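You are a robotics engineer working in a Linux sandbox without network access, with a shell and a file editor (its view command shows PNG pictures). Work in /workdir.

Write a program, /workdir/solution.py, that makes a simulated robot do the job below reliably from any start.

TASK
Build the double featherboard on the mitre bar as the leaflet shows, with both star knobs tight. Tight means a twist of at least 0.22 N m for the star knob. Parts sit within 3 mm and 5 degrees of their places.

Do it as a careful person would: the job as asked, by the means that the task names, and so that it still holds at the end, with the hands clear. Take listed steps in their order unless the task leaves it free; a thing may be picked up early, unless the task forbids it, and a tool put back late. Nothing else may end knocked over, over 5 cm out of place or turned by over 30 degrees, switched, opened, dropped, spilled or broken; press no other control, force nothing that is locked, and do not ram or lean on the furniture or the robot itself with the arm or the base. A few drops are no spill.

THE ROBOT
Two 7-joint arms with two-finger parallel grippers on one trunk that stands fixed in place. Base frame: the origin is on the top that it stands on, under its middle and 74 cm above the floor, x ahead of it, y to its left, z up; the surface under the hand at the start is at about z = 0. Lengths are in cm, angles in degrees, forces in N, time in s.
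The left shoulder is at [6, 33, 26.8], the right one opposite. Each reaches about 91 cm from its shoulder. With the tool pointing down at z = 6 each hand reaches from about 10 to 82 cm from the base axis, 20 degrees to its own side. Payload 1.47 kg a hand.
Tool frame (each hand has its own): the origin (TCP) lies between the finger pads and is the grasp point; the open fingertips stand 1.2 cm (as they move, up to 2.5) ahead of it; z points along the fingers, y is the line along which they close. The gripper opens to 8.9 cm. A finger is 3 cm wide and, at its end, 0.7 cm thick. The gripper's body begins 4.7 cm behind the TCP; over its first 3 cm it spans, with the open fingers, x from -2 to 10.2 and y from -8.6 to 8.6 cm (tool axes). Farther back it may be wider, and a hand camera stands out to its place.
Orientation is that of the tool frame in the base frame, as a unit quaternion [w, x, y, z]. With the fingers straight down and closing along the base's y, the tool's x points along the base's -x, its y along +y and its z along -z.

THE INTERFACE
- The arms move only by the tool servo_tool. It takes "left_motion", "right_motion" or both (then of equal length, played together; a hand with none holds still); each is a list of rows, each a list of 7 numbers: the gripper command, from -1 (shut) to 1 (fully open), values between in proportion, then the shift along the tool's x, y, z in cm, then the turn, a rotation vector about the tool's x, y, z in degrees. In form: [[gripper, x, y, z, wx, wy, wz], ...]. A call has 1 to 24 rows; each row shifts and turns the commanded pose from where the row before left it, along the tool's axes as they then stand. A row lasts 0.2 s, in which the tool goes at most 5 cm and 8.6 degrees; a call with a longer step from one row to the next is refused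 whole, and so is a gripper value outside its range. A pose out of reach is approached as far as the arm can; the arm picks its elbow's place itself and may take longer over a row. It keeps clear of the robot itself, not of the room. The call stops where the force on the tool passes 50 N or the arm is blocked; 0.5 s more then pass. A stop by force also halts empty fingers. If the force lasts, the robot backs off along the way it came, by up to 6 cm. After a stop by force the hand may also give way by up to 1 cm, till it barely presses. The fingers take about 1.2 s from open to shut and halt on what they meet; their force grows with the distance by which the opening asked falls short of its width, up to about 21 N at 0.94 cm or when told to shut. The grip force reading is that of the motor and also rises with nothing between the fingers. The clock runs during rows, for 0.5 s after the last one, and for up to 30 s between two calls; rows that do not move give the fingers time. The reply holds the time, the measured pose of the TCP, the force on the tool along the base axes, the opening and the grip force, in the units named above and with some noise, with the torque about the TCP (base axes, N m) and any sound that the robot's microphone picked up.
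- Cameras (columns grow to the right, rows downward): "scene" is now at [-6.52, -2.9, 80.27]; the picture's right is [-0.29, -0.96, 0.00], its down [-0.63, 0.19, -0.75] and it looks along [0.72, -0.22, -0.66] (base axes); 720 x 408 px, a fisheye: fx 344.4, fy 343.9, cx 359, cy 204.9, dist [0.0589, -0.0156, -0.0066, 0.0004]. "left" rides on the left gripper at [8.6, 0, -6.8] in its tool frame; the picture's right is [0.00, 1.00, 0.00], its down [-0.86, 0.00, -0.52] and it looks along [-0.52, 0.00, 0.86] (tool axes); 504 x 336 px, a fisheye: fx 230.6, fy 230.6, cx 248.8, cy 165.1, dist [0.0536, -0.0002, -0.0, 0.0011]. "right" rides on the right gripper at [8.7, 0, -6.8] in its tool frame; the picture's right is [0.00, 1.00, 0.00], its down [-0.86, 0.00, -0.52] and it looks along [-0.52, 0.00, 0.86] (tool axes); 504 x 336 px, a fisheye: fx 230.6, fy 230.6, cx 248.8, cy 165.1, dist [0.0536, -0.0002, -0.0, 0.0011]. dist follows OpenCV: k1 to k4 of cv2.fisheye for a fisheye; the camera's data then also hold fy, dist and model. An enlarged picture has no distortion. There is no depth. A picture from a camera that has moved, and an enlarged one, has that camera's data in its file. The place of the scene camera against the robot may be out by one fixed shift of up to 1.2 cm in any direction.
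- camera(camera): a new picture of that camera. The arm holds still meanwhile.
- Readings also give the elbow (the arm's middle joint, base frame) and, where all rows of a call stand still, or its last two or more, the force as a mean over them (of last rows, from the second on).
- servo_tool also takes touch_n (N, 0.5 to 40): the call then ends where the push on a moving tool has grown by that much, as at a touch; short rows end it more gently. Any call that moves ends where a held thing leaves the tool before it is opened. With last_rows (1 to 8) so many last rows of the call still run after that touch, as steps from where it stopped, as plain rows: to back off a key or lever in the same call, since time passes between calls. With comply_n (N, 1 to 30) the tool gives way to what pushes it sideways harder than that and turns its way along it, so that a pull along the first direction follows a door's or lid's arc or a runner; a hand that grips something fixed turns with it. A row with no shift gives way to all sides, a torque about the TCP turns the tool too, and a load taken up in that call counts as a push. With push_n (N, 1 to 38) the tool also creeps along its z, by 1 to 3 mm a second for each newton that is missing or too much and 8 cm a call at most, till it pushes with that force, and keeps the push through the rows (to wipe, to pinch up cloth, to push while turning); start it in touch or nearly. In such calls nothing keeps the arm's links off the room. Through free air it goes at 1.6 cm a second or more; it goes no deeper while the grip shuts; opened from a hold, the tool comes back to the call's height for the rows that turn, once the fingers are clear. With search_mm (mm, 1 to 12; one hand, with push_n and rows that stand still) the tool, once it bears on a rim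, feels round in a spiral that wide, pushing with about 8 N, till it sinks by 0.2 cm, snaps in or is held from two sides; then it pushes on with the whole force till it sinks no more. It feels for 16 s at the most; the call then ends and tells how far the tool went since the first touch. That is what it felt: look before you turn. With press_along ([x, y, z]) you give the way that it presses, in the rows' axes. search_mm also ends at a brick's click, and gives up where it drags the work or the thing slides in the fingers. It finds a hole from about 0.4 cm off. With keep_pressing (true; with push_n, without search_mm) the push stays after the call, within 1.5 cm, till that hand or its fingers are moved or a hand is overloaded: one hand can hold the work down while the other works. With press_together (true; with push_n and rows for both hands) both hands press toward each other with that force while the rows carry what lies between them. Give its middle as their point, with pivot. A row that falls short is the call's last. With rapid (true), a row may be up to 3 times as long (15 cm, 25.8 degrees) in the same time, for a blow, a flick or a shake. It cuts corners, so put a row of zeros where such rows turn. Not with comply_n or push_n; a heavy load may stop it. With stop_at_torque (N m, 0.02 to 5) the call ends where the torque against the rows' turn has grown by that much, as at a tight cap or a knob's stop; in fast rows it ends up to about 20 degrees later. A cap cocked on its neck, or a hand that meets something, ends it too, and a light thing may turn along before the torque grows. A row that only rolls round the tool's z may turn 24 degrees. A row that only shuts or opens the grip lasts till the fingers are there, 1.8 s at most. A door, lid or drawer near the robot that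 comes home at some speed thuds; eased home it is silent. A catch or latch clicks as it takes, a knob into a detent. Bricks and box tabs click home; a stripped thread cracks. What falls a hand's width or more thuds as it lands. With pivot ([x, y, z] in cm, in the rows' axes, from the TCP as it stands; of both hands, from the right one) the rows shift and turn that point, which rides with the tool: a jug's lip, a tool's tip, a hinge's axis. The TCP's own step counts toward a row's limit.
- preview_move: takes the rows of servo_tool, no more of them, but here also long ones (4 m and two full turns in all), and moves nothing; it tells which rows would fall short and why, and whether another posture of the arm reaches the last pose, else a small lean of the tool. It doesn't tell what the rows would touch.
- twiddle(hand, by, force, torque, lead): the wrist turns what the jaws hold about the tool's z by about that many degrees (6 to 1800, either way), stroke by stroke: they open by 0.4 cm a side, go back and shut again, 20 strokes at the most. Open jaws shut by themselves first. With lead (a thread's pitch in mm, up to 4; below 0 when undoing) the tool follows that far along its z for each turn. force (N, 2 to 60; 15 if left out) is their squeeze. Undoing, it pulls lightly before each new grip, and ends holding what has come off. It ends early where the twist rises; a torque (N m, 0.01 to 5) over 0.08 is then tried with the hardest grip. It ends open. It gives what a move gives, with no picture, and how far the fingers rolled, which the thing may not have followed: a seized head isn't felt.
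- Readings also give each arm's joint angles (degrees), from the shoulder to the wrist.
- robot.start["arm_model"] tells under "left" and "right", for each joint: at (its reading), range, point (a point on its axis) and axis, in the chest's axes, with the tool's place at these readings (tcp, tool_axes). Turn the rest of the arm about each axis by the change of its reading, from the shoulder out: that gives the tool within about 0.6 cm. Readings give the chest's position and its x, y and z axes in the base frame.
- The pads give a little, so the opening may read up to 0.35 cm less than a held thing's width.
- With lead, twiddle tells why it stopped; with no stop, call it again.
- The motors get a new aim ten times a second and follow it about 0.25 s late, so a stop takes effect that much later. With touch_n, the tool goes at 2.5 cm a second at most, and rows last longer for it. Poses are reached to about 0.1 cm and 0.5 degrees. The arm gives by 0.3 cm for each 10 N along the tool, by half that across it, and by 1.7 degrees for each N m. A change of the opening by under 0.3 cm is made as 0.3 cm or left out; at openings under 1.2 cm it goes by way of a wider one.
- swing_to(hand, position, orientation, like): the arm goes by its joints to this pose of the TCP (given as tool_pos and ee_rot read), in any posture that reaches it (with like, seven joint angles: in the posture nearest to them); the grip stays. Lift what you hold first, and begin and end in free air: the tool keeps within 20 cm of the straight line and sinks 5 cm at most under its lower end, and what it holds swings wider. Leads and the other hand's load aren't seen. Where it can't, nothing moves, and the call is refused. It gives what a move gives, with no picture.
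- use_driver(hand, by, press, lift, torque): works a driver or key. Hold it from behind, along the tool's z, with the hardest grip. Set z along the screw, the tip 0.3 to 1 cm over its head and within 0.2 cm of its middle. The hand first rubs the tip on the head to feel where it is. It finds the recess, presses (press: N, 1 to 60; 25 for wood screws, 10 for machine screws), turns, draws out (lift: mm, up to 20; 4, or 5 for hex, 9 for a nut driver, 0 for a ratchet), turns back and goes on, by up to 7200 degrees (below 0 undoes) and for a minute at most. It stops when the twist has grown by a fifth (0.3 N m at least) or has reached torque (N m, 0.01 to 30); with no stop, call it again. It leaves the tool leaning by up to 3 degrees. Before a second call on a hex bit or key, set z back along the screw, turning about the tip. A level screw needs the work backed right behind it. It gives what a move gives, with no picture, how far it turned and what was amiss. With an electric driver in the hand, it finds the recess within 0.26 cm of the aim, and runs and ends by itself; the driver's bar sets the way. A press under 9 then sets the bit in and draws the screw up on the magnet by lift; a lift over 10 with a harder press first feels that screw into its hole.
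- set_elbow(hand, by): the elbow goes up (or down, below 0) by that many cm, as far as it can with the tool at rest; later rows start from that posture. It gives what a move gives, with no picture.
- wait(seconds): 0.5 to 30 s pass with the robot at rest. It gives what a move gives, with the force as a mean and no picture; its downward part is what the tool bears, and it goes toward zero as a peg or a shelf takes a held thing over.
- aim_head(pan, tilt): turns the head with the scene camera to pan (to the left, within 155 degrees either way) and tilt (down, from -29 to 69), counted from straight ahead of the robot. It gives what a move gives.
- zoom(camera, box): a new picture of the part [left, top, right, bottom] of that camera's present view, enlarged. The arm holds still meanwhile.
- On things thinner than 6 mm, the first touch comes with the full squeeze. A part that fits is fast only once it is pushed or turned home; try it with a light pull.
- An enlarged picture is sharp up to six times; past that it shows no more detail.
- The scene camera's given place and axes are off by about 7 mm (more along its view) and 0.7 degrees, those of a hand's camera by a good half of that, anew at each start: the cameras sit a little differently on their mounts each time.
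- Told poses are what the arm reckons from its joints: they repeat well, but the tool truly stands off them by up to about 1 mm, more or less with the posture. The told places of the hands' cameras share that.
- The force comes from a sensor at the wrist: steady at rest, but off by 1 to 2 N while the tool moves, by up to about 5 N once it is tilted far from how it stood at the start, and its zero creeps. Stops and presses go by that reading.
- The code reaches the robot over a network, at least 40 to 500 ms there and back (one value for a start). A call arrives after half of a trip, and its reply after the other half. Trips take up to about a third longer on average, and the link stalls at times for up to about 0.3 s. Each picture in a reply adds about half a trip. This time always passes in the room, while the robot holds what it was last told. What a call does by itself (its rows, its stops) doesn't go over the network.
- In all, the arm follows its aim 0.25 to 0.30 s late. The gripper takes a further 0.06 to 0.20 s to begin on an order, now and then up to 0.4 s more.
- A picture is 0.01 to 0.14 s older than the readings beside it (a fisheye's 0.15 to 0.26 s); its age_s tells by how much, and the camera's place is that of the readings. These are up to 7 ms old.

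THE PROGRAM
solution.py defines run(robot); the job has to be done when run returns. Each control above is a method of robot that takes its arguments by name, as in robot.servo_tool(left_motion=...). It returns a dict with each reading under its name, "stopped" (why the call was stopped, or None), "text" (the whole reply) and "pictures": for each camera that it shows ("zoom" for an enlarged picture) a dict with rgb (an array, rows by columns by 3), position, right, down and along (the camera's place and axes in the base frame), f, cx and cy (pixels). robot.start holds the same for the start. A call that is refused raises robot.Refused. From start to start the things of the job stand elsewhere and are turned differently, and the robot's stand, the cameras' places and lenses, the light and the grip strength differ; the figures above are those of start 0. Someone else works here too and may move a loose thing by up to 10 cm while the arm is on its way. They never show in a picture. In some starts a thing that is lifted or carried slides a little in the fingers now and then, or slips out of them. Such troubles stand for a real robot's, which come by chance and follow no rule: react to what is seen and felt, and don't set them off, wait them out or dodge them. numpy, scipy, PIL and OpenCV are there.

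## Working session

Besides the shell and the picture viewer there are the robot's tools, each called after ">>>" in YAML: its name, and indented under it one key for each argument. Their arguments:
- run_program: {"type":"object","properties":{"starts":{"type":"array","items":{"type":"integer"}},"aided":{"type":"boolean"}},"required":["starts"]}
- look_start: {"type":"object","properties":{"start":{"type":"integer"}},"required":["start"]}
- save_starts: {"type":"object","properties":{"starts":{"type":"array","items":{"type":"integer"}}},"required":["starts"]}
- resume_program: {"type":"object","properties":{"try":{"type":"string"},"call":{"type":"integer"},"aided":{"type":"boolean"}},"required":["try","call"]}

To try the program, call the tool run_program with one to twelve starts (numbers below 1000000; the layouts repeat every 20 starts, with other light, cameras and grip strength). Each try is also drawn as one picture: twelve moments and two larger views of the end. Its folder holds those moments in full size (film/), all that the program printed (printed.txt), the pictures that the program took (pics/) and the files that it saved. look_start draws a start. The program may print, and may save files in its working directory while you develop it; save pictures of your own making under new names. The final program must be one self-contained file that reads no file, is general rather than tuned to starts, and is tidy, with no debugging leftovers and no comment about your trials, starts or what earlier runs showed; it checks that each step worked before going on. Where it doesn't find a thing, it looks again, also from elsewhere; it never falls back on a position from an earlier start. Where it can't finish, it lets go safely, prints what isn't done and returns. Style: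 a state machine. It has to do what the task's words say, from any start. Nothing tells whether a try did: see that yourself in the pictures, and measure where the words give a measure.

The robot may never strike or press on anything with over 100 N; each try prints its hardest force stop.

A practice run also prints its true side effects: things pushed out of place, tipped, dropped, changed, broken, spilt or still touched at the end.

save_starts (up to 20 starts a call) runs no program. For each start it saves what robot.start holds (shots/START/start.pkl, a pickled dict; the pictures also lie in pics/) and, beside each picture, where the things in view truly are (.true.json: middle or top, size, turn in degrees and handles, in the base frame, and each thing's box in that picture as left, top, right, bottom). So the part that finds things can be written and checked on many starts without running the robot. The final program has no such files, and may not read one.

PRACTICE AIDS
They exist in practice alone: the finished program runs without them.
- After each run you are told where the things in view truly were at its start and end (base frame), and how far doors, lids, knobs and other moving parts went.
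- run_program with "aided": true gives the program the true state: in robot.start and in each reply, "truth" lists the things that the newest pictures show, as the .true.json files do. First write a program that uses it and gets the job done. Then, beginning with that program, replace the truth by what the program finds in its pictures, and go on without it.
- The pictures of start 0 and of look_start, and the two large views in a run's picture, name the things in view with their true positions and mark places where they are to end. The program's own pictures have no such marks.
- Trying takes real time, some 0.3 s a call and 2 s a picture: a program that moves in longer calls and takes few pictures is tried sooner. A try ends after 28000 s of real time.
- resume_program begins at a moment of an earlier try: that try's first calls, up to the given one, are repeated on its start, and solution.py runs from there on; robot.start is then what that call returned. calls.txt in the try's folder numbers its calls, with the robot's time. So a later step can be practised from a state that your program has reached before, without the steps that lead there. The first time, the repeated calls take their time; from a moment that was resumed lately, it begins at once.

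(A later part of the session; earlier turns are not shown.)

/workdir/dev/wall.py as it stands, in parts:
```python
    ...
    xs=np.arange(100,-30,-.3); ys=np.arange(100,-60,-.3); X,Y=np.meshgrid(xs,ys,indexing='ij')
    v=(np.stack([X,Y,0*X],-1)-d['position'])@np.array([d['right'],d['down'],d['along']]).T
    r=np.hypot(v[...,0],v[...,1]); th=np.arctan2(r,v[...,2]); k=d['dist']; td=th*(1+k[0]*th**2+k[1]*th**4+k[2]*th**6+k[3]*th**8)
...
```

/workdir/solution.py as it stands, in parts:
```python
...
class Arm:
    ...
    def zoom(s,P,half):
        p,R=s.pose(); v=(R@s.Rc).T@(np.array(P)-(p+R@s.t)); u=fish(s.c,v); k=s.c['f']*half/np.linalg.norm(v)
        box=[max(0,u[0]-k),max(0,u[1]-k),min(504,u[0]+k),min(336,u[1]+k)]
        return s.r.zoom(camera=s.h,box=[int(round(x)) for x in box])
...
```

View /workdir/pics/a.png

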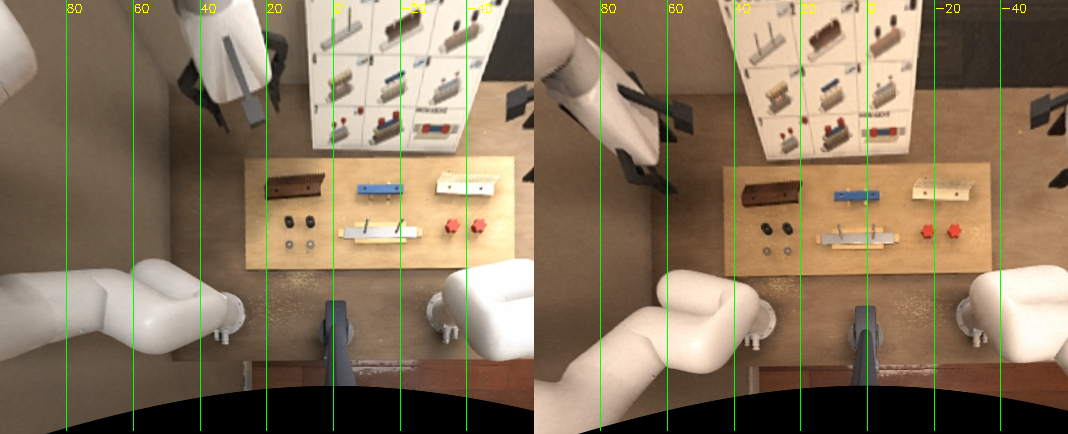

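```bash
cd /workdir
mkdir -p src && cat > src/1_geometry.py <<'EOF'
"""Builds the double featherboard on the mitre bar, in the order of the leaflet.

Parts are found by matching their outlines in the pictures and measured by fitting
their edges. A state machine fetches each part, lowers it over the studs, screws the
knobs tight and checks every step by sight and by feel. Lengths are in cm, angles in
degrees, forces in N; a pose is a 4 x 4 matrix in the base frame unless said otherwise.
"""
from dataclasses import dataclass, field
from functools import cached_property

import cv2
import numpy as np
from scipy.optimize import least_squares
from scipy.spatial.transform import Rotation

UP = np.array([0.0, 0.0, 1.0])


# ---------------------------------------------------------------- poses

def pose(position=(0, 0, 0), turn=(0, 0, 0)):
    """The pose at a position, turned by a rotation vector."""
    matrix = np.eye(4)
    matrix[:3, :3] = Rotation.from_rotvec(np.array(turn, float), degrees=True).as_matrix()
    matrix[:3, 3] = position
    return matrix


def frame(axes, position):
    """The pose whose axes are the columns of a nearly orthonormal matrix."""
    matrix = pose(position)
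    matrix[:3, :3] = Rotation.from_matrix(axes).as_matrix()
    return matrix


def level(x, y, z, yaw=0.0):
    return pose((x, y, z), (0, 0, yaw))


def pointing_down(position, yaw):
    """A tool pose with the fingers down; at yaw 0 they close along the base's y."""
    return level(*position, yaw) @ pose(turn=(0, 180, 0))


def inverse(matrix):
    return np.linalg.inv(matrix)


def apply(matrix, points):
    return np.asarray(points, float) @ matrix[:3, :3].T + matrix[:3, 3]


def shifted(matrix, shift):
    return pose(shift) @ matrix


def at_height(matrix, z):
    return shifted(matrix, (0, 0, z - matrix[2, 3]))


def nudged(matrix, step):
    """The pose shifted by step[:3] and turned about its own origin by step[3:]."""
    result = pose(turn=step[3:]) @ matrix
    result[:3, 3] = matrix[:3, 3] + step[:3]
    return result


def turn_of(matrix):
    return Rotation.from_matrix(matrix[:3, :3]).as_rotvec(degrees=True)


def yaw_of(matrix):
    return np.degrees(np.arctan2(-matrix[0, 1], matrix[1, 1]))


def tilt_of(matrix):
    """The angle between the pose's z and the vertical, whichever way up it is."""
    return np.degrees(np.arccos(min(1.0, abs(matrix[2, 2]))))


def wrapped(angle, period=360.0):
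    return (angle + period / 2) % period - period / 2


def unit(vectors):
    return vectors / np.maximum(np.linalg.norm(vectors, axis=-1, keepdims=True), 1e-9)


def apart(a, b):
    """The level distance between the origins of two poses."""
    return float(np.hypot(*(a[:2, 3] - b[:2, 3])))


EOF
cat > src/2_shapes.py <<'EOF'
# ---------------------------------------------------------------- the kit
# A part's origin is the middle of its underside, between its holes; y runs along the
# bar and x toward the combs' teeth.

BOARD_TOP = 2.0
BAR_THICKNESS = 0.95
STUD_TOP = 8.17
STUD_RADIUS = 0.4
STUDS = (-4.5, 4.5)


def segment(a, b, gap=0.2):
    """Points along a straight edge, each followed by the edge's direction."""
    a, b = np.array(a, float), np.array(b, float)
    count = max(1, round(np.linalg.norm(b - a) / gap))
    share = (np.arange(count)[:, None] + 0.5) / count
    return np.hstack([a + share * (b - a), np.tile(unit(b - a), (count, 1))])


def polygon(corners, z, gap=0.2):
    return np.vstack([segment((*a, z), (*b, z), gap)
                      for a, b in zip(corners, corners[1:] + corners[:1])])


def rectangle(half_x, half_y):
    return [(-half_x, -half_y), (half_x, -half_y), (half_x, half_y), (-half_x, half_y)]


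def circle(radius, z, y=0.0, count=32):
    angle = np.arange(count) * 2 * np.pi / count
    cos, sin, zero = np.cos(angle), np.sin(angle), np.zeros(count)
    return np.column_stack([radius * cos, y + radius * sin, zero + z, -sin, cos, zero])


def star(inset, z, count=96):
    angle = np.arange(count) * 2 * np.pi / count
    radius = 1.71 - inset + 0.29 * np.cos(6 * angle)
    points = np.column_stack([radius * np.sin(angle), radius * np.cos(angle), np.full(count, z)])
    return np.hstack([points, unit(np.roll(points, -1, 0) - np.roll(points, 1, 0))])


def cylinder_edges(y, radius, low, high, eye, foot=False):
    """The two flanks of an upright cylinder as seen from eye, and the near half of its foot."""
    offset = eye[:2] - (0.0, y)
    toward = np.arctan2(offset[1], offset[0])
    spread = np.arccos(min(1.0, radius / max(np.linalg.norm(offset), 1e-9)))
    edges = []
    for angle in (toward - spread, toward + spread):
        base = (radius * np.cos(angle), y + radius * np.sin(angle))
        edges.append(segment((*base, low), (*base, high), 0.12))
    if foot:
        rim = circle(radius, low, y, 48)
        edges.append(rim[(rim[:, :2] - (0.0, y)) @ unit(offset) > radius * np.cos(spread)])
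    return np.vstack(edges)


@dataclass
class Kind:
    """What one kind of part looks like and how it is held."""
    name: str
    height: float
    outline: list                # corners of the footprint
    top: np.ndarray              # edges that show from any side above
    face: np.ndarray             # points on the top face
    tint: tuple                  # weights on log red, green, blue: high on the part, low round it
    period: float                # turn after which it looks the same; 0 for a round part
    rests: tuple = (0.0,)        # heights over the board at which it may lie
    cylinders: tuple = ()
    width: float = 0.0           # between the fingers
    grip_x: float = 0.0          # middle of the grip
    grip_z: float = 0.0          # fingertips over the underside

    def edges(self, eye):
        return np.vstack([self.top] + [cylinder_edges(*c[:4], eye, *c[4:]) for c in self.cylinders])

    @cached_property
    def radius(self):
        return float(np.linalg.norm(self.outline, axis=1).max())

    @cached_property
    def corners(self):
        return np.array([(x, y, z) for x, y in self.outline for z in (0.0, self.height)])

    @cached_property
    def surround(self):
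        """Points a little outside of the footprint, at the height of the top face."""
        rim = polygon(self.outline, self.face[0, 2], 0.5)
        return rim[:, :3] + 0.9 * np.cross(rim[:, 3:], UP)


def disc(radius):
    return [tuple(point) for point in circle(radius, 0.0, count=12)[:, :2]]


def strip(half_y, xs, z):
    return np.array([(x, y, z) for x in xs for y in np.linspace(-half_y, half_y, 24)
                     if abs(abs(y) - STUDS[1]) > 0.7])


def comb(name, tint):
    corners = [(-1.6, 8.0), (-1.6, -8.0)]
    for start in np.linspace(-8.0, 7.58, 21):
        corners += [(1.4, start), (4.0, start - 1.6), (4.0, start - 1.18), (1.4, start + 0.42)]
    teeth = polygon(corners, 1.6, 0.6)
    body = polygon([(1.4, 8.0), (-1.6, 8.0), (-1.6, -8.0), (1.4, -8.0)], 1.6, 0.12)
    top = [teeth[teeth[:, 0] > 1.39], body[body[:, 0] < 1.39]]
    top += [circle(0.465, 1.6, y, 48) for y in STUDS]
    outline = [(-1.6, -8.0), (1.4, -8.0), (4.0, -9.6), (4.0, 6.4), (1.4, 8.0), (-1.6, 8.0)]
    return Kind(name, 1.6, outline, np.vstack(top), strip(7.5, (-1.0, 0.0, 0.9), 1.6), tint, 360,
                width=5.6, grip_x=1.2, grip_z=0.25)


BAR = Kind("mitre bar", STUD_TOP, rectangle(1.5, 10.5),
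           np.vstack([polygon(rectangle(1.47, 10.47), BAR_THICKNESS, 0.25)]
                     + [circle(0.32, STUD_TOP, y) for y in STUDS]),
           strip(10.0, (-1.0, 1.0), BAR_THICKNESS), (-2.5, 0.0, 2.5), 180,
           cylinders=tuple((y, STUD_RADIUS, 1.4, STUD_TOP - 0.2) for y in STUDS))
WALNUT = comb("walnut comb", (-0.3, -1.0, -0.3))
MAPLE = comb("maple comb", (0.0, 1.0, 1.5))
STRAP = Kind("clamp strap", 0.8, rectangle(1.2, 6.5),
             np.vstack([polygon(rectangle(1.19, 6.49), 0.8, 0.15)]
                       + [circle(0.465, 0.8, y, 40) for y in STUDS]),
             strip(6.0, (-0.7, 0.0, 0.7), 0.8), (-1.0, 0.0, 1.0), 180, rests=(0.8, 0.0),
             width=2.4, grip_z=0.15)
SPACER = Kind("spacer", 2.2, disc(1.3),
              np.vstack([circle(1.25, 2.2, count=64), circle(0.455, 2.2, count=40)]),
              circle(0.85, 2.2)[:, :3], (-0.7, -0.5, 0.0), 0,
              cylinders=((0.0, 1.3, 0.05, 2.1, True),), width=2.6, grip_z=0.5)
WASHER = Kind("thick washer", 0.3, disc(1.2),
              np.vstack([circle(1.15, 0.3, count=64), circle(0.445, 0.3, count=40)]),
              circle(0.8, 0.3)[:, :3], (-3.0, 0.0, 3.0), 0, rests=(1.2, 0.0),
              cylinders=((0.0, 1.2, 0.03, 0.25, True),), width=2.4, grip_z=-0.15)
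KNOB = Kind("star knob", 2.8, disc(2.0), star(0.02, 2.68),
            np.vstack([circle(r, 2.8, count=16)[:, :3] for r in (0.5, 1.1)]), (2.0, -2.0, 0.0), 60,
            width=3.53, grip_z=1.2)


EOF
cat > src/3_vision.py <<'EOF'
# ---------------------------------------------------------------- seeing

def sample(image, uv):
    """The image at the pixel positions uv, of shape (rows, columns, 2); zero outside."""
    return cv2.remap(image, uv.astype(np.float32), None, cv2.INTER_LINEAR)


def edge_field(image, blur, floor):
    """Per pixel, the edge's doubled angle as a vector whose length nears 1 on a clear edge."""
    smooth = cv2.GaussianBlur(image, (0, 0), blur)
    gx = cv2.Sobel(smooth, cv2.CV_32F, 1, 0, scale=0.125)
    gy = cv2.Sobel(smooth, cv2.CV_32F, 0, 1, scale=0.125)
    energy = (gx * gx + gy * gy).sum(2)
    noise = max(floor ** 2, 4.0 * float(np.percentile(energy[::3, ::3], 35)))
    return np.dstack([(gx * gx - gy * gy).sum(2), (2 * gx * gy).sum(2)]) / (energy + noise)[..., None]


def doubled(directions):
    """The doubled angle of the normals of plane directions, as in edge_field."""
    x, y = np.moveaxis(unit(directions), -1, 0)
    return np.stack([y * y - x * x, -2 * x * y], -1)


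class View:
    """A picture and the camera that took it; mount corrects the camera's told pose."""

    def __init__(self, picture, mount=np.eye(4)):
        self.picture = picture
        self.told = frame(np.array([picture[k] for k in ("right", "down", "along")]).T,
                          picture["position"])
        self.pose = self.told @ mount

    @cached_property
    def image(self):
        return np.log(self.picture["rgb"].astype(np.float32) + 15.0)

    @cached_property
    def smooth(self):
        return cv2.GaussianBlur(self.image, (0, 0), 0.9)

    @cached_property
    def field(self):
        return edge_field(self.image, 1.3, 0.008)

    def pixels(self, local):
        """Where points, given in the camera's axes, show in the picture."""
        p = self.picture
        if "dist" in p:
            radius = np.maximum(np.hypot(local[..., 0], local[..., 1]), 1e-9)
            angle = np.minimum(np.arctan2(radius, local[..., 2]), 1.5)
            scale = angle * np.polyval([*p["dist"][::-1], 1.0], angle ** 2) / radius
        else:
            scale = 1.0 / np.maximum(local[..., 2], 1e-3)
        return local[..., :2] * scale[..., None] * (p["f"], p.get("fy", p["f"])) + (p["cx"], p["cy"])

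    def project(self, points):
        return self.pixels(apply(inverse(self.pose), points))

    def inside(self, uv, margin=3.0):
        size = np.array(self.picture["rgb"].shape[1::-1])
        return np.all((uv >= margin) & (uv <= size - 1 - margin), axis=-1)

    def scale(self, points):
        """Pixels per cm at these points."""
        return self.picture["f"] / np.linalg.norm(points - self.pose[:3, 3], axis=-1)

    def edges(self, kind, place):
        """A part's edges from here: points of the part, their pixels and their directions."""
        edges = kind.edges(apply(inverse(place), self.pose[:3, 3]))
        uv = self.project(apply(place, edges[:, :3]))
        along = self.project(apply(place, edges[:, :3] + 0.01 * edges[:, 3:])) - uv
        return edges[:, :3], uv, unit(along)


def outline_match(view, kind, place):
    """How well the picture's edges run along those of a part at this place, up to 1."""
    _, uv, along = view.edges(kind, place)
    seen = max(view.inside(uv).sum(), 0.7 * len(uv))
    return float((sample(view.field, uv[None])[0] * doubled(along)).sum() / seen)


def tint_match(view, kind, place):
    """How far a part's face stands out from its surround in its own colour, about 1 if clearly."""
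    tints = []
    for points in (kind.face, kind.surround):
        uv = view.project(apply(place, points))
        uv = uv[view.inside(uv)]
        if len(uv) < 5:
            return 0.0
        tints.append(np.median(sample(view.smooth, uv[None])[0] @ kind.tint))
    return float(tints[0] - tints[1])


def nearest_edges(view, kind, place, reach):
    """Pairs the part's edges with the picture's within reach: points, pixels, normals, weights."""
    points, uv, along = view.edges(kind, place)
    scale = view.scale(apply(place, points))
    normal = along[:, ::-1] * (1, -1)
    span = max(2.5, reach * float(scale.mean()))
    offsets = np.arange(-np.ceil(span) - 1, np.ceil(span) + 1.25, 0.5)
    line = uv[:, None] + offsets[:, None] * normal[:, None]
    profile = sum(sample(view.smooth, line + side * along[:, None]) for side in (-1.5, 0.0, 1.5))
    slope = np.linalg.norm(profile[:, 2:] - profile[:, :-2], axis=2) / 3
    before, middle, after = slope[:, :-2], slope[:, 1:-1], slope[:, 2:]
    offsets = offsets[2:-2]
    merit = np.sqrt(middle) * np.exp(-1.5 * (offsets / span) ** 2)
    merit *= (middle >= before) & (middle > after)
    best = np.arange(len(uv)), merit.argmax(1)
    bend = np.minimum(before[best] - 2 * middle[best] + after[best], -1e-9)
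    found = offsets[best[1]] + 0.25 * np.clip((before[best] - after[best]) / bend, -1, 1)
    uv = uv + found[:, None] * normal
    weight = np.clip((sample(view.field, uv[None])[0] * doubled(along)).sum(1), 0, 1) ** 2
    keep = view.inside(uv, span + 2) & (merit[best] > 0) & (weight > 0.05)
    return points[keep], uv[keep], (normal / scale[:, None])[keep], weight[keep]


def fit(views, kind, start, spread, reaches=(0.3, 0.15, 0.08, 0.05), mount_spread=(0,) * 6):
    """Fits a part's pose to the edges in the views.

    spread tells how far the pose may differ from start in each of its six ways (see
    nudged), mount_spread the same for the camera on its mount. Returns both corrections
    applied: the pose, and the mount's change.
    """
    spreads = np.array([*spread, *mount_spread], float)
    free = spreads > 0

    def poses(values):
        step = np.zeros(12)
        step[free] = values * spreads[free]
        return nudged(start, step[:6]), pose(step[6:9], step[9:])

    def misses(values, pairs):
        place, change = poses(values)
        return np.concatenate([
            ((view.pixels(apply(inverse(camera @ change) @ place, points)) - uv) * normal).sum(1)
            for view, camera, (points, uv, normal, _) in zip(views, cameras, pairs)])

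    cameras = [view.pose for view in views]
    values = np.zeros(free.sum())
    for reach in reaches:
        for _ in range(2):
            pairs = [nearest_edges(view, kind, poses(values)[0], reach) for view in views]
            weight = np.concatenate([pair[3] * 60 / max(len(pair[3]), 60) for pair in pairs])
            for _ in range(3):
                miss = misses(values, pairs)
                slopes = np.column_stack([(misses(values + 1e-3 * way, pairs) - miss) / 1e-3
                                          for way in np.eye(len(values))])
                trust = weight / (1 + (3 * miss / reach) ** 2) ** 2 / (0.4 * reach) ** 2
                values = values - np.linalg.solve(
                    (slopes.T * trust) @ slopes + np.eye(len(values)),
                    (slopes.T * trust) @ miss + values)
            for view, camera in zip(views, cameras):
                view.pose = camera @ poses(values)[1]
    return poses(values)


def spot(view, kind, z, box, most=4):
    """Likely poses of a part that lies level at height z within box (x0, y0, x1, y1)."""
    cell = 0.1 if kind.radius < 3 else 0.14
    half = int((kind.radius + 1.2) / cell)
    xs = np.arange(box[0] - half * cell, box[2] + (half + 1) * cell, cell)
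    ys = np.arange(box[1] - half * cell, box[3] + (half + 1) * cell, cell)
    top = kind.face[0, 2]
    plane = np.stack([*np.meshgrid(xs, ys), np.full((len(ys), len(xs)), z + top)], -1)
    uv = view.project(plane)
    seen = cv2.erode(view.inside(uv).astype(np.uint8), np.ones((7, 7), np.uint8)) > 0
    if seen.sum() < 100:
        return []
    shrink = float(np.median(view.scale(plane[seen]))) * cell
    flat = sample(cv2.GaussianBlur(view.image, (0, 0), max(0.3, 0.4 * shrink)), uv)
    flat[~seen] = flat[seen].mean(0)
    edges = edge_field(flat, 1.0, 0.02) * seen[..., None]
    tint = flat @ np.array(kind.tint, np.float32)
    rim = kind.top[np.abs(kind.top[:, 2] - top) < 0.2]

    def stamp(points, values, turn):
        patch = np.zeros((2 * half + 1, 2 * half + 1, np.shape(values)[-1]), np.float32)
        column, row = (np.round(apply(turn, points)[:, :2] / cell).astype(int) + half).T
        np.add.at(patch, (row, column), np.asarray(values) / len(points))
        return patch

    best = np.full((len(ys) - 2 * half, len(xs) - 2 * half), -9.0, np.float32)
    best_yaw = np.zeros_like(best)
    for yaw in np.arange(0, max(kind.period, 1), min(10.0, 20.0 / kind.radius)):
        turn = level(0, 0, 0, yaw)
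        lines = stamp(rim[:, :3], doubled(apply(turn, rim[:, 3:])[:, :2]), turn)
        contrast = stamp(kind.face, [1.0], turn) - stamp(kind.surround, [1.0], turn)
        score = cv2.matchTemplate(edges, lines, cv2.TM_CCORR)
        score += 0.5 * np.clip(cv2.matchTemplate(tint, contrast, cv2.TM_CCORR), -0.6, 0.6)
        better = score > best
        best[better], best_yaw[better] = score[better], yaw
    places = []
    while len(places) < most and best.max() > 0.4:
        row, column = np.unravel_index(best.argmax(), best.shape)
        places.append(level(xs[column + half], ys[row + half], z, best_yaw[row, column]))
        cv2.circle(best, (int(column), int(row)), int(1.2 / cell), -9.0, -1)
    return places


EOF
cat > dev/build.sh <<'EOF'
#!/bin/bash
cd /workdir; cat src/[0-9]_*.py > solution.py; cp solution.py dev/sol.py
[ -n "$1" ] && cat "$1" >> solution.py
python3 -m py_compile solution.py
EOF
chmod +x dev/build.sh; dev/build.sh
cat > dev/util.py <<'EOF'
import json,glob,sys,numpy as np,cv2
from PIL import Image
sys.path.insert(0,'/workdir/dev')
from sol import *
np.set_printoptions(precision=3,suppress=True,linewidth=160)
def load(f):
    f=f[:-4] if f.endswith('.png') else f
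    d=json.load(open(f+'.json')); d['rgb']=np.array(Image.open(f+'.png').convert('RGB')); return d
def draw(view,items,sc=1.0,crop=False,gain=1.0):
    im=cv2.resize(np.clip(view.picture['rgb']*gain,0,255).astype(np.uint8),None,fx=sc,fy=sc,interpolation=cv2.INTER_CUBIC)
    for kind,place in items:
        _,uv,_=view.edges(kind,place)
        for u in (uv+.5)*sc-.5:
            if 0<=u[0]<im.shape[1]-1 and 0<=u[1]<im.shape[0]-1: cv2.circle(im,(int(u[0]*16),int(u[1]*16)),10,(0,255,0),-1,cv2.LINE_AA,4)
    return im
def sheet(ims,cols,out='/workdir/pics/a.png'):
    h=max(i.shape[0] for i in ims); w=max(i.shape[1] for i in ims); W=np.zeros((h*((len(ims)+cols-1)//cols),w*cols,3),np.uint8)
    for k,i in enumerate(ims): W[(k//cols)*h:(k//cols)*h+i.shape[0],(k%cols)*w:(k%cols)*w+i.shape[1]]=i
    Image.fromarray(W).save(out)
def P(p): return np.r_[p[:3,3],turn_of(p)]
EOF
cat > dev/t_cal.py <<'EOF'
from util import *
import time
for s,y0 in ((0,2),(3,7),(7,-3),(14,-13)):
    Z=sorted(glob.glob(f'/workdir/runs/008_start{s}/pics/*zoom.png'))
    sv=View(load(Z[0])); t=time.time(); c=spot(sv,BAR,2.0,(15,-25,50,25))
    c=[fit([sv],BAR,p,(1,1,0,0,0,3))[0] for p in c]
    print(s,'scene',[(P(p)[[0,1,5]].round(1).tolist(),round(outline_match(sv,BAR,p),2),round(tint_match(sv,BAR,p),2)) for p in c],round(time.time()-t,1))
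    for h,o in (('L',2),('R',11)):
        if s==14 and h=='L': continue
        V=[View(load(f)) for f in Z[o:o+6]]
        t=time.time(); mount=np.eye(4); bar=level(28.5,y0,2)
        for k in range(6):
            v=V[k]; v.pose=v.told@mount
            p=spot(v,BAR,2.0,(26,y0-2.5,31,y0+2.5),1)[0]
            p=fit([v],BAR,p,(.5,.5,.5,.5,.5,1))[0]
            p=fit([v],BAR,p,(.5,.5,.5,.5,.5,1))[0]
            print('   ',P(p),round(outline_match(v,BAR,p),2),round(tint_match(v,BAR,p),2)) if s==0 and h=='R' else 0
        bar,mount=fit(V,BAR,bar,(1,1,.05,0,0,1),(.6,.4,.3,.15,.08,.05),(.4,.4,.6,.5,.5,.5))
        print(h,P(bar),P(mount),[round(outline_match(v,BAR,bar),2) for v in V],round(time.time()-t,1))
        print('    per view',[np.round(P(fit([v],BAR,bar,(.1,.1,0,0,0,1),(.08,.05))[0])[:2]-bar[:2,3],2).tolist() for v in V])
        if s==0 and h=='R':
            W=[View(load(f),mount) for f in Z[o+6:o+8]]
            sheet([draw(v,[(BAR,bar)],1) for v in (V[0],V[2],W[0])],3)
EOF
cd dev && python3 t_cal.py
```

```text
0 scene [([27.0, 2.9, 1.0], 0.74, 1.23), ([27.1, 1.3, 1.0], 0.1, 1.21), ([27.0, 4.3, 1.0], 0.09, 1.22), ([27.0, 5.5, 0.9], 0.12, 1.21)] 1.5
L [28.435  1.911  1.997  0.     0.    -0.256] [ 0.492  0.189 -0.103 -0.296  0.064 -0.107] [0.83, 0.84, 0.85, 0.82, 0.84, 0.83] 3.1
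    per view [[-0.0, 0.0], [0.0, 0.0], [0.0, 0.0], [0.0, -0.01], [-0.01, -0.0], [0.0, -0.0]]
    [ 27.764   1.978   2.621   1.001   0.08  179.788] 0.84 1.23
    [ 28.474   2.56    2.623  -0.082  -0.285 179.755] 0.89 1.29
    [ 28.891   2.224   2.529   0.027  -0.074 179.876] 0.81 1.24
    [28.861  1.627  2.642 -0.003 -0.293 -0.077] 0.83 1.2
    [ 28.804   2.366   2.62   -0.254   0.154 179.997] 0.88 1.36
    [28.089  2.429  2.663  0.015  0.098 -0.264] 0.88 1.26
R [28.374  2.004  2.003  0.     0.    -0.085] [ 0.247  0.133  0.712  0.015  0.157 -0.005] [0.82, 0.85, 0.82, 0.84, 0.86, 0.86] 3.3
    per view [[-0.01, -0.0], [0.01, 0.0], [0.0, 0.01], [-0.01, 0.01], [-0.01, -0.01], [0.02, -0.04]]
3 scene [([29.0, 7.9, -0.1], 0.73, 1.16), ([29.0, 6.4, 0.2], 0.1, 1.14), ([29.0, 9.2, -179.8], 0.15, 1.14), ([29.0, 5.4, -0.1], 0.1, 1.13)] 1.5
L [28.535  6.939  1.993  0.     0.    -0.333] [ 0.289  0.256 -0.753 -0.292  0.327 -0.026] [0.81, 0.83, 0.83, 0.82, 0.82, 0.81] 3.7
    per view [[0.0, -0.02], [0.01, -0.0], [0.01, -0.0], [-0.0, -0.0], [-0.0, -0.0], [-0.01, 0.01]]
R [28.457  6.968  1.994  0.     0.     0.315] [-0.006  0.279 -0.472  0.274 -0.261 -0.075] [0.35, 0.24, 0.43, 0.29, 0.28, 0.23] 3.5
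    per view [[-0.0, 0.0], [-0.02, 0.01], [0.0, -0.0], [0.03, 0.0], [-0.02, -0.03], [0.01, 0.04]]
7 scene [([28.8, -3.7, -0.5], 0.74, 1.36), ([28.7, -5.2, -0.5], 0.11, 1.34), ([28.8, -2.2, -0.5], 0.09, 1.33), ([28.8, -0.7, -0.5], 0.13, 1.31)] 1.3
L [28.581 -2.96   2.006  0.     0.    -0.055] [ 0.151  0.259  1.358 -0.082 -0.145 -0.141] [0.82, 0.84, 0.84, 0.81, 0.84, 0.8] 3.3
    per view [[-0.01, -0.01], [-0.01, -0.01], [0.0, -0.0], [0.01, -0.01], [-0.01, 0.01], [0.02, 0.03]]
R [28.504 -3.054  2.001  0.     0.    -0.001] [ 0.057 -0.184  0.002 -0.217  0.008 -0.043] [0.84, 0.89, 0.81, 0.81, 0.86, 0.89] 3.3
    per view [[-0.01, 0.0], [0.01, -0.0], [-0.0, 0.0], [0.01, -0.0], [-0.0, -0.0], [0.01, -0.05]]
14 scene [([28.8, -13.6, 0.5], 0.79, 1.13), ([28.8, -12.0, 0.5], 0.1, 1.12), ([28.8, -15.1, 0.5], 0.15, 1.12), ([28.8, -10.7, 0.5], 0.12, 1.11)] 1.5
R [ 28.585 -12.993   2.      0.      0.      0.309] [ 0.053 -0.    -0.053 -0.147  0.166  0.141] [0.82, 0.82, 0.81, 0.77, 0.8, 0.86] 3.4
    per view [[-0.01, 0.0], [0.02, -0.01], [0.01, -0.01], [-0.01, 0.04], [-0.02, 0.01], [0.0, -0.03]]
```

View /workdir/pics/a.png

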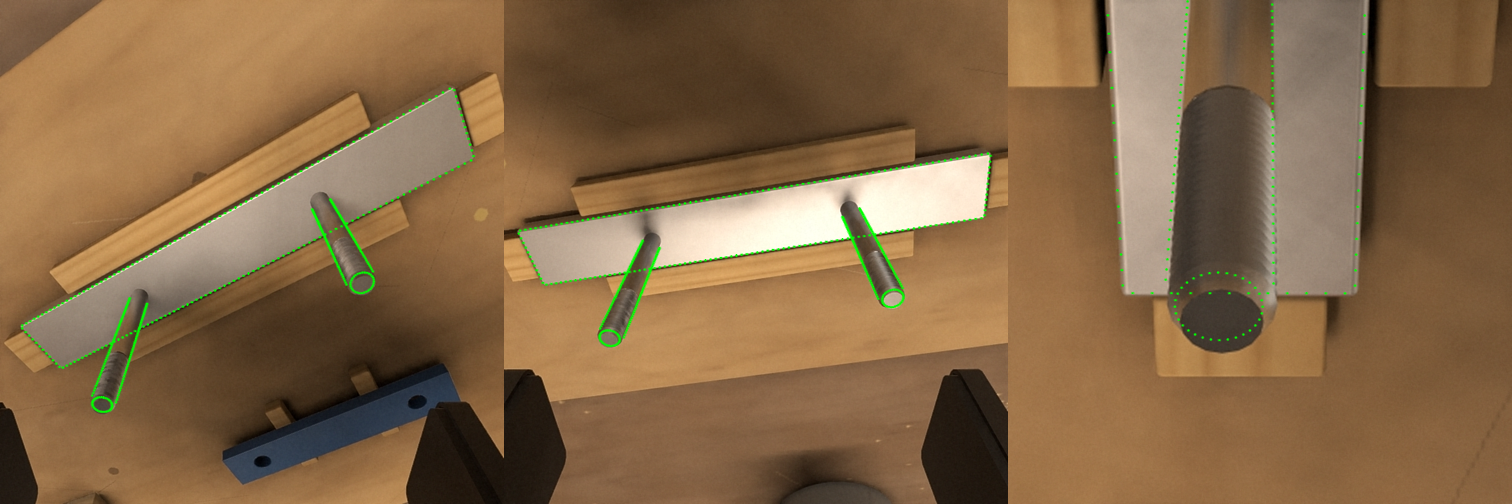

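```bash
cd /workdir
cat > dev/t_cal2.py <<'EOF'
from util import *
import sol, dataclasses
def hand_eye(V,bars,bar):
    def miss(x):
        m=pose(x[:3],x[3:6]); b=nudged(bar,np.r_[x[6:8],0,0,0,x[8]])
        return np.concatenate([(apply(inverse(v.told@m)@b,BAR.corners)-apply(inverse(v.pose)@p,BAR.corners)).ravel() for v,p in zip(V,bars)])
    x=least_squares(miss,np.zeros(9),loss='soft_l1',f_scale=.05).x
    return pose(x[:3],x[3:6]),nudged(bar,np.r_[x[6:8],0,0,0,x[8]])
def mk(top,r=.30,tips=True,hw=1.47,hl=10.47):
    return dataclasses.replace(BAR,top=np.vstack([polygon(rectangle(hw,hl),.95,.25)]+([circle(r,top,y) for y in STUDS] if tips else [])))
for s,y0 in ((0,2),(3,7),(7,-3),(14,-13)):
    Z=sorted(glob.glob(f'/workdir/runs/008_start{s}/pics/*zoom.png'))
    for h,o in (('L',2),('R',11)):
        if s==14 and h=='L': continue
        V=[View(load(f)) for f in Z[o:o+6]]; bar=level(28.5,y0,2); bars=[]
        K=mk(0,tips=False)
        for v in V:
            c=[]
            for z in (1.2,2.0,2.8):
                p=spot(v,K,z,(26,y0-2.5,31,y0+2.5),1)[0]
                p=fit([v],K,p,(.5,.5,1,.5,.5,1),(.5,.3,.15,.08))[0]; c.append((outline_match(v,K,p),p))
            p=max(c,key=lambda c:c[0])[1]
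            if p[1,1]<0: p=p@level(0,0,0,180)
            bars.append(p)
        m0,bar=hand_eye(V,bars,bar)
        for v in V: v.pose=v.told@m0
        bar,m=fit(V,K,bar,(1,1,.02,0,0,1),(.15,.08,.05),(.4,.4,.6,.5,.5,.5)); mount=m0@m
        W=[View(load(f),mount) for f in Z[o+6:o+8]]
        out=[]
        for y,w in zip(STUDS,W):
            T=dataclasses.replace(BAR,top=circle(.3,8.28,y,48),cylinders=())
            p=fit([w],T,bar,(.1,0,.2,0,0,0),(.1,.05,.03))[0]
            q=fit(V,T,bar,(.1,.1,.2,0,0,0),(.08,.05))[0]
            rs=np.arange(.26,.36,.01); sc=[np.mean(np.abs((lambda e:((w.project(apply(p,e[0]))-e[1])*e[2]).sum(1))(nearest_edges(w,dataclasses.replace(T,top=circle(r,8.28,y,48)),p,.04)))) for r in rs]
            out.append((np.round(p[:3,3]-bar[:3,3]+[0,0,8.28],2).tolist(),np.round(q[:3,3]-bar[:3,3]+[0,0,8.28],2).tolist(),round(rs[np.argmin(sc)],2)))
        print(s,h,P(bar)[[0,1,2,5]],P(mount),[round(outline_match(v,K,bar),2) for v in V]); print('     ',out)
EOF
cd dev && python3 t_cal2.py
```

```text
0 L [28.434  1.908  2.     1.194] [ 0.277  0.197 -0.124 -0.266  0.812 -1.347] [0.89, 0.89, 0.92, 0.9, 0.88, 0.89]
      [([-0.1, 0.0, 8.3], [-0.0, 0.0, 8.29], np.float64(0.3)), ([0.08, 0.0, 8.28], [-0.0, 0.0, 8.28], np.float64(0.3))]
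0 R [28.375  2.008  2.     0.183] [ 0.214  0.164  0.701  0.097  0.266 -0.238] [0.87, 0.89, 0.9, 0.89, 0.89, 0.92]
      [([0.0, 0.0, 8.36], [0.0, 0.0, 8.31], np.float64(0.3)), ([0.07, 0.0, 8.35], [0.02, -0.02, 8.33], np.float64(0.3))]
3 L [28.526  6.918  2.    20.313] [ -2.821   0.637  -0.524  -0.272  10.978 -17.692] [0.86, 0.87, 0.89, 0.9, 0.87, 0.86]
      [([0.01, 0.0, 8.31], [-0.01, 0.01, 8.27], np.float64(0.26)), ([-0.01, 0.0, 8.3], [-0.0, -0.0, 8.26], np.float64(0.3))]
3 R [28.548  6.921  2.     9.866] [-0.748 -0.111  0.211  0.24   5.044 -8.168] [0.86, 0.87, 0.88, 0.85, 0.86, 0.93]
      [([-0.04, 0.0, 8.18], [-0.05, 0.01, 8.26], np.float64(0.3)), ([-0.09, 0.0, 8.33], [-0.02, 0.01, 8.25], np.float64(0.27))]
7 L [28.594 -2.96   2.     9.281] [-1.114  0.352  1.386 -0.02   4.711 -8.13 ] [0.87, 0.89, 0.91, 0.9, 0.89, 0.84]
      [([-0.04, 0.0, 8.24], [-0.02, 0.0, 8.31], np.float64(0.27)), ([0.06, 0.0, 8.34], [-0.01, 0.0, 8.29], np.float64(0.26))]
7 R [28.508 -3.053  2.    -4.587] [ 0.752 -0.122  0.002 -0.133 -2.346  3.884] [0.87, 0.89, 0.87, 0.87, 0.87, 0.95]
      [([-0.01, 0.0, 8.29], [-0.0, 0.0, 8.26], np.float64(0.3)), ([-0.01, 0.0, 8.3], [0.01, 0.01, 8.25], np.float64(0.26))]
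14 R [ 28.595 -13.005   2.     -8.698] [ 1.412  0.103  0.002 -0.172 -4.504  7.861] [0.9, 0.88, 0.9, 0.84, 0.88, 0.95]
      [([-0.0, 0.0, 8.35], [-0.03, -0.0, 8.32], np.float64(0.3)), ([-0.01, 0.0, 8.28], [-0.01, -0.0, 8.35], np.float64(0.3))]
```

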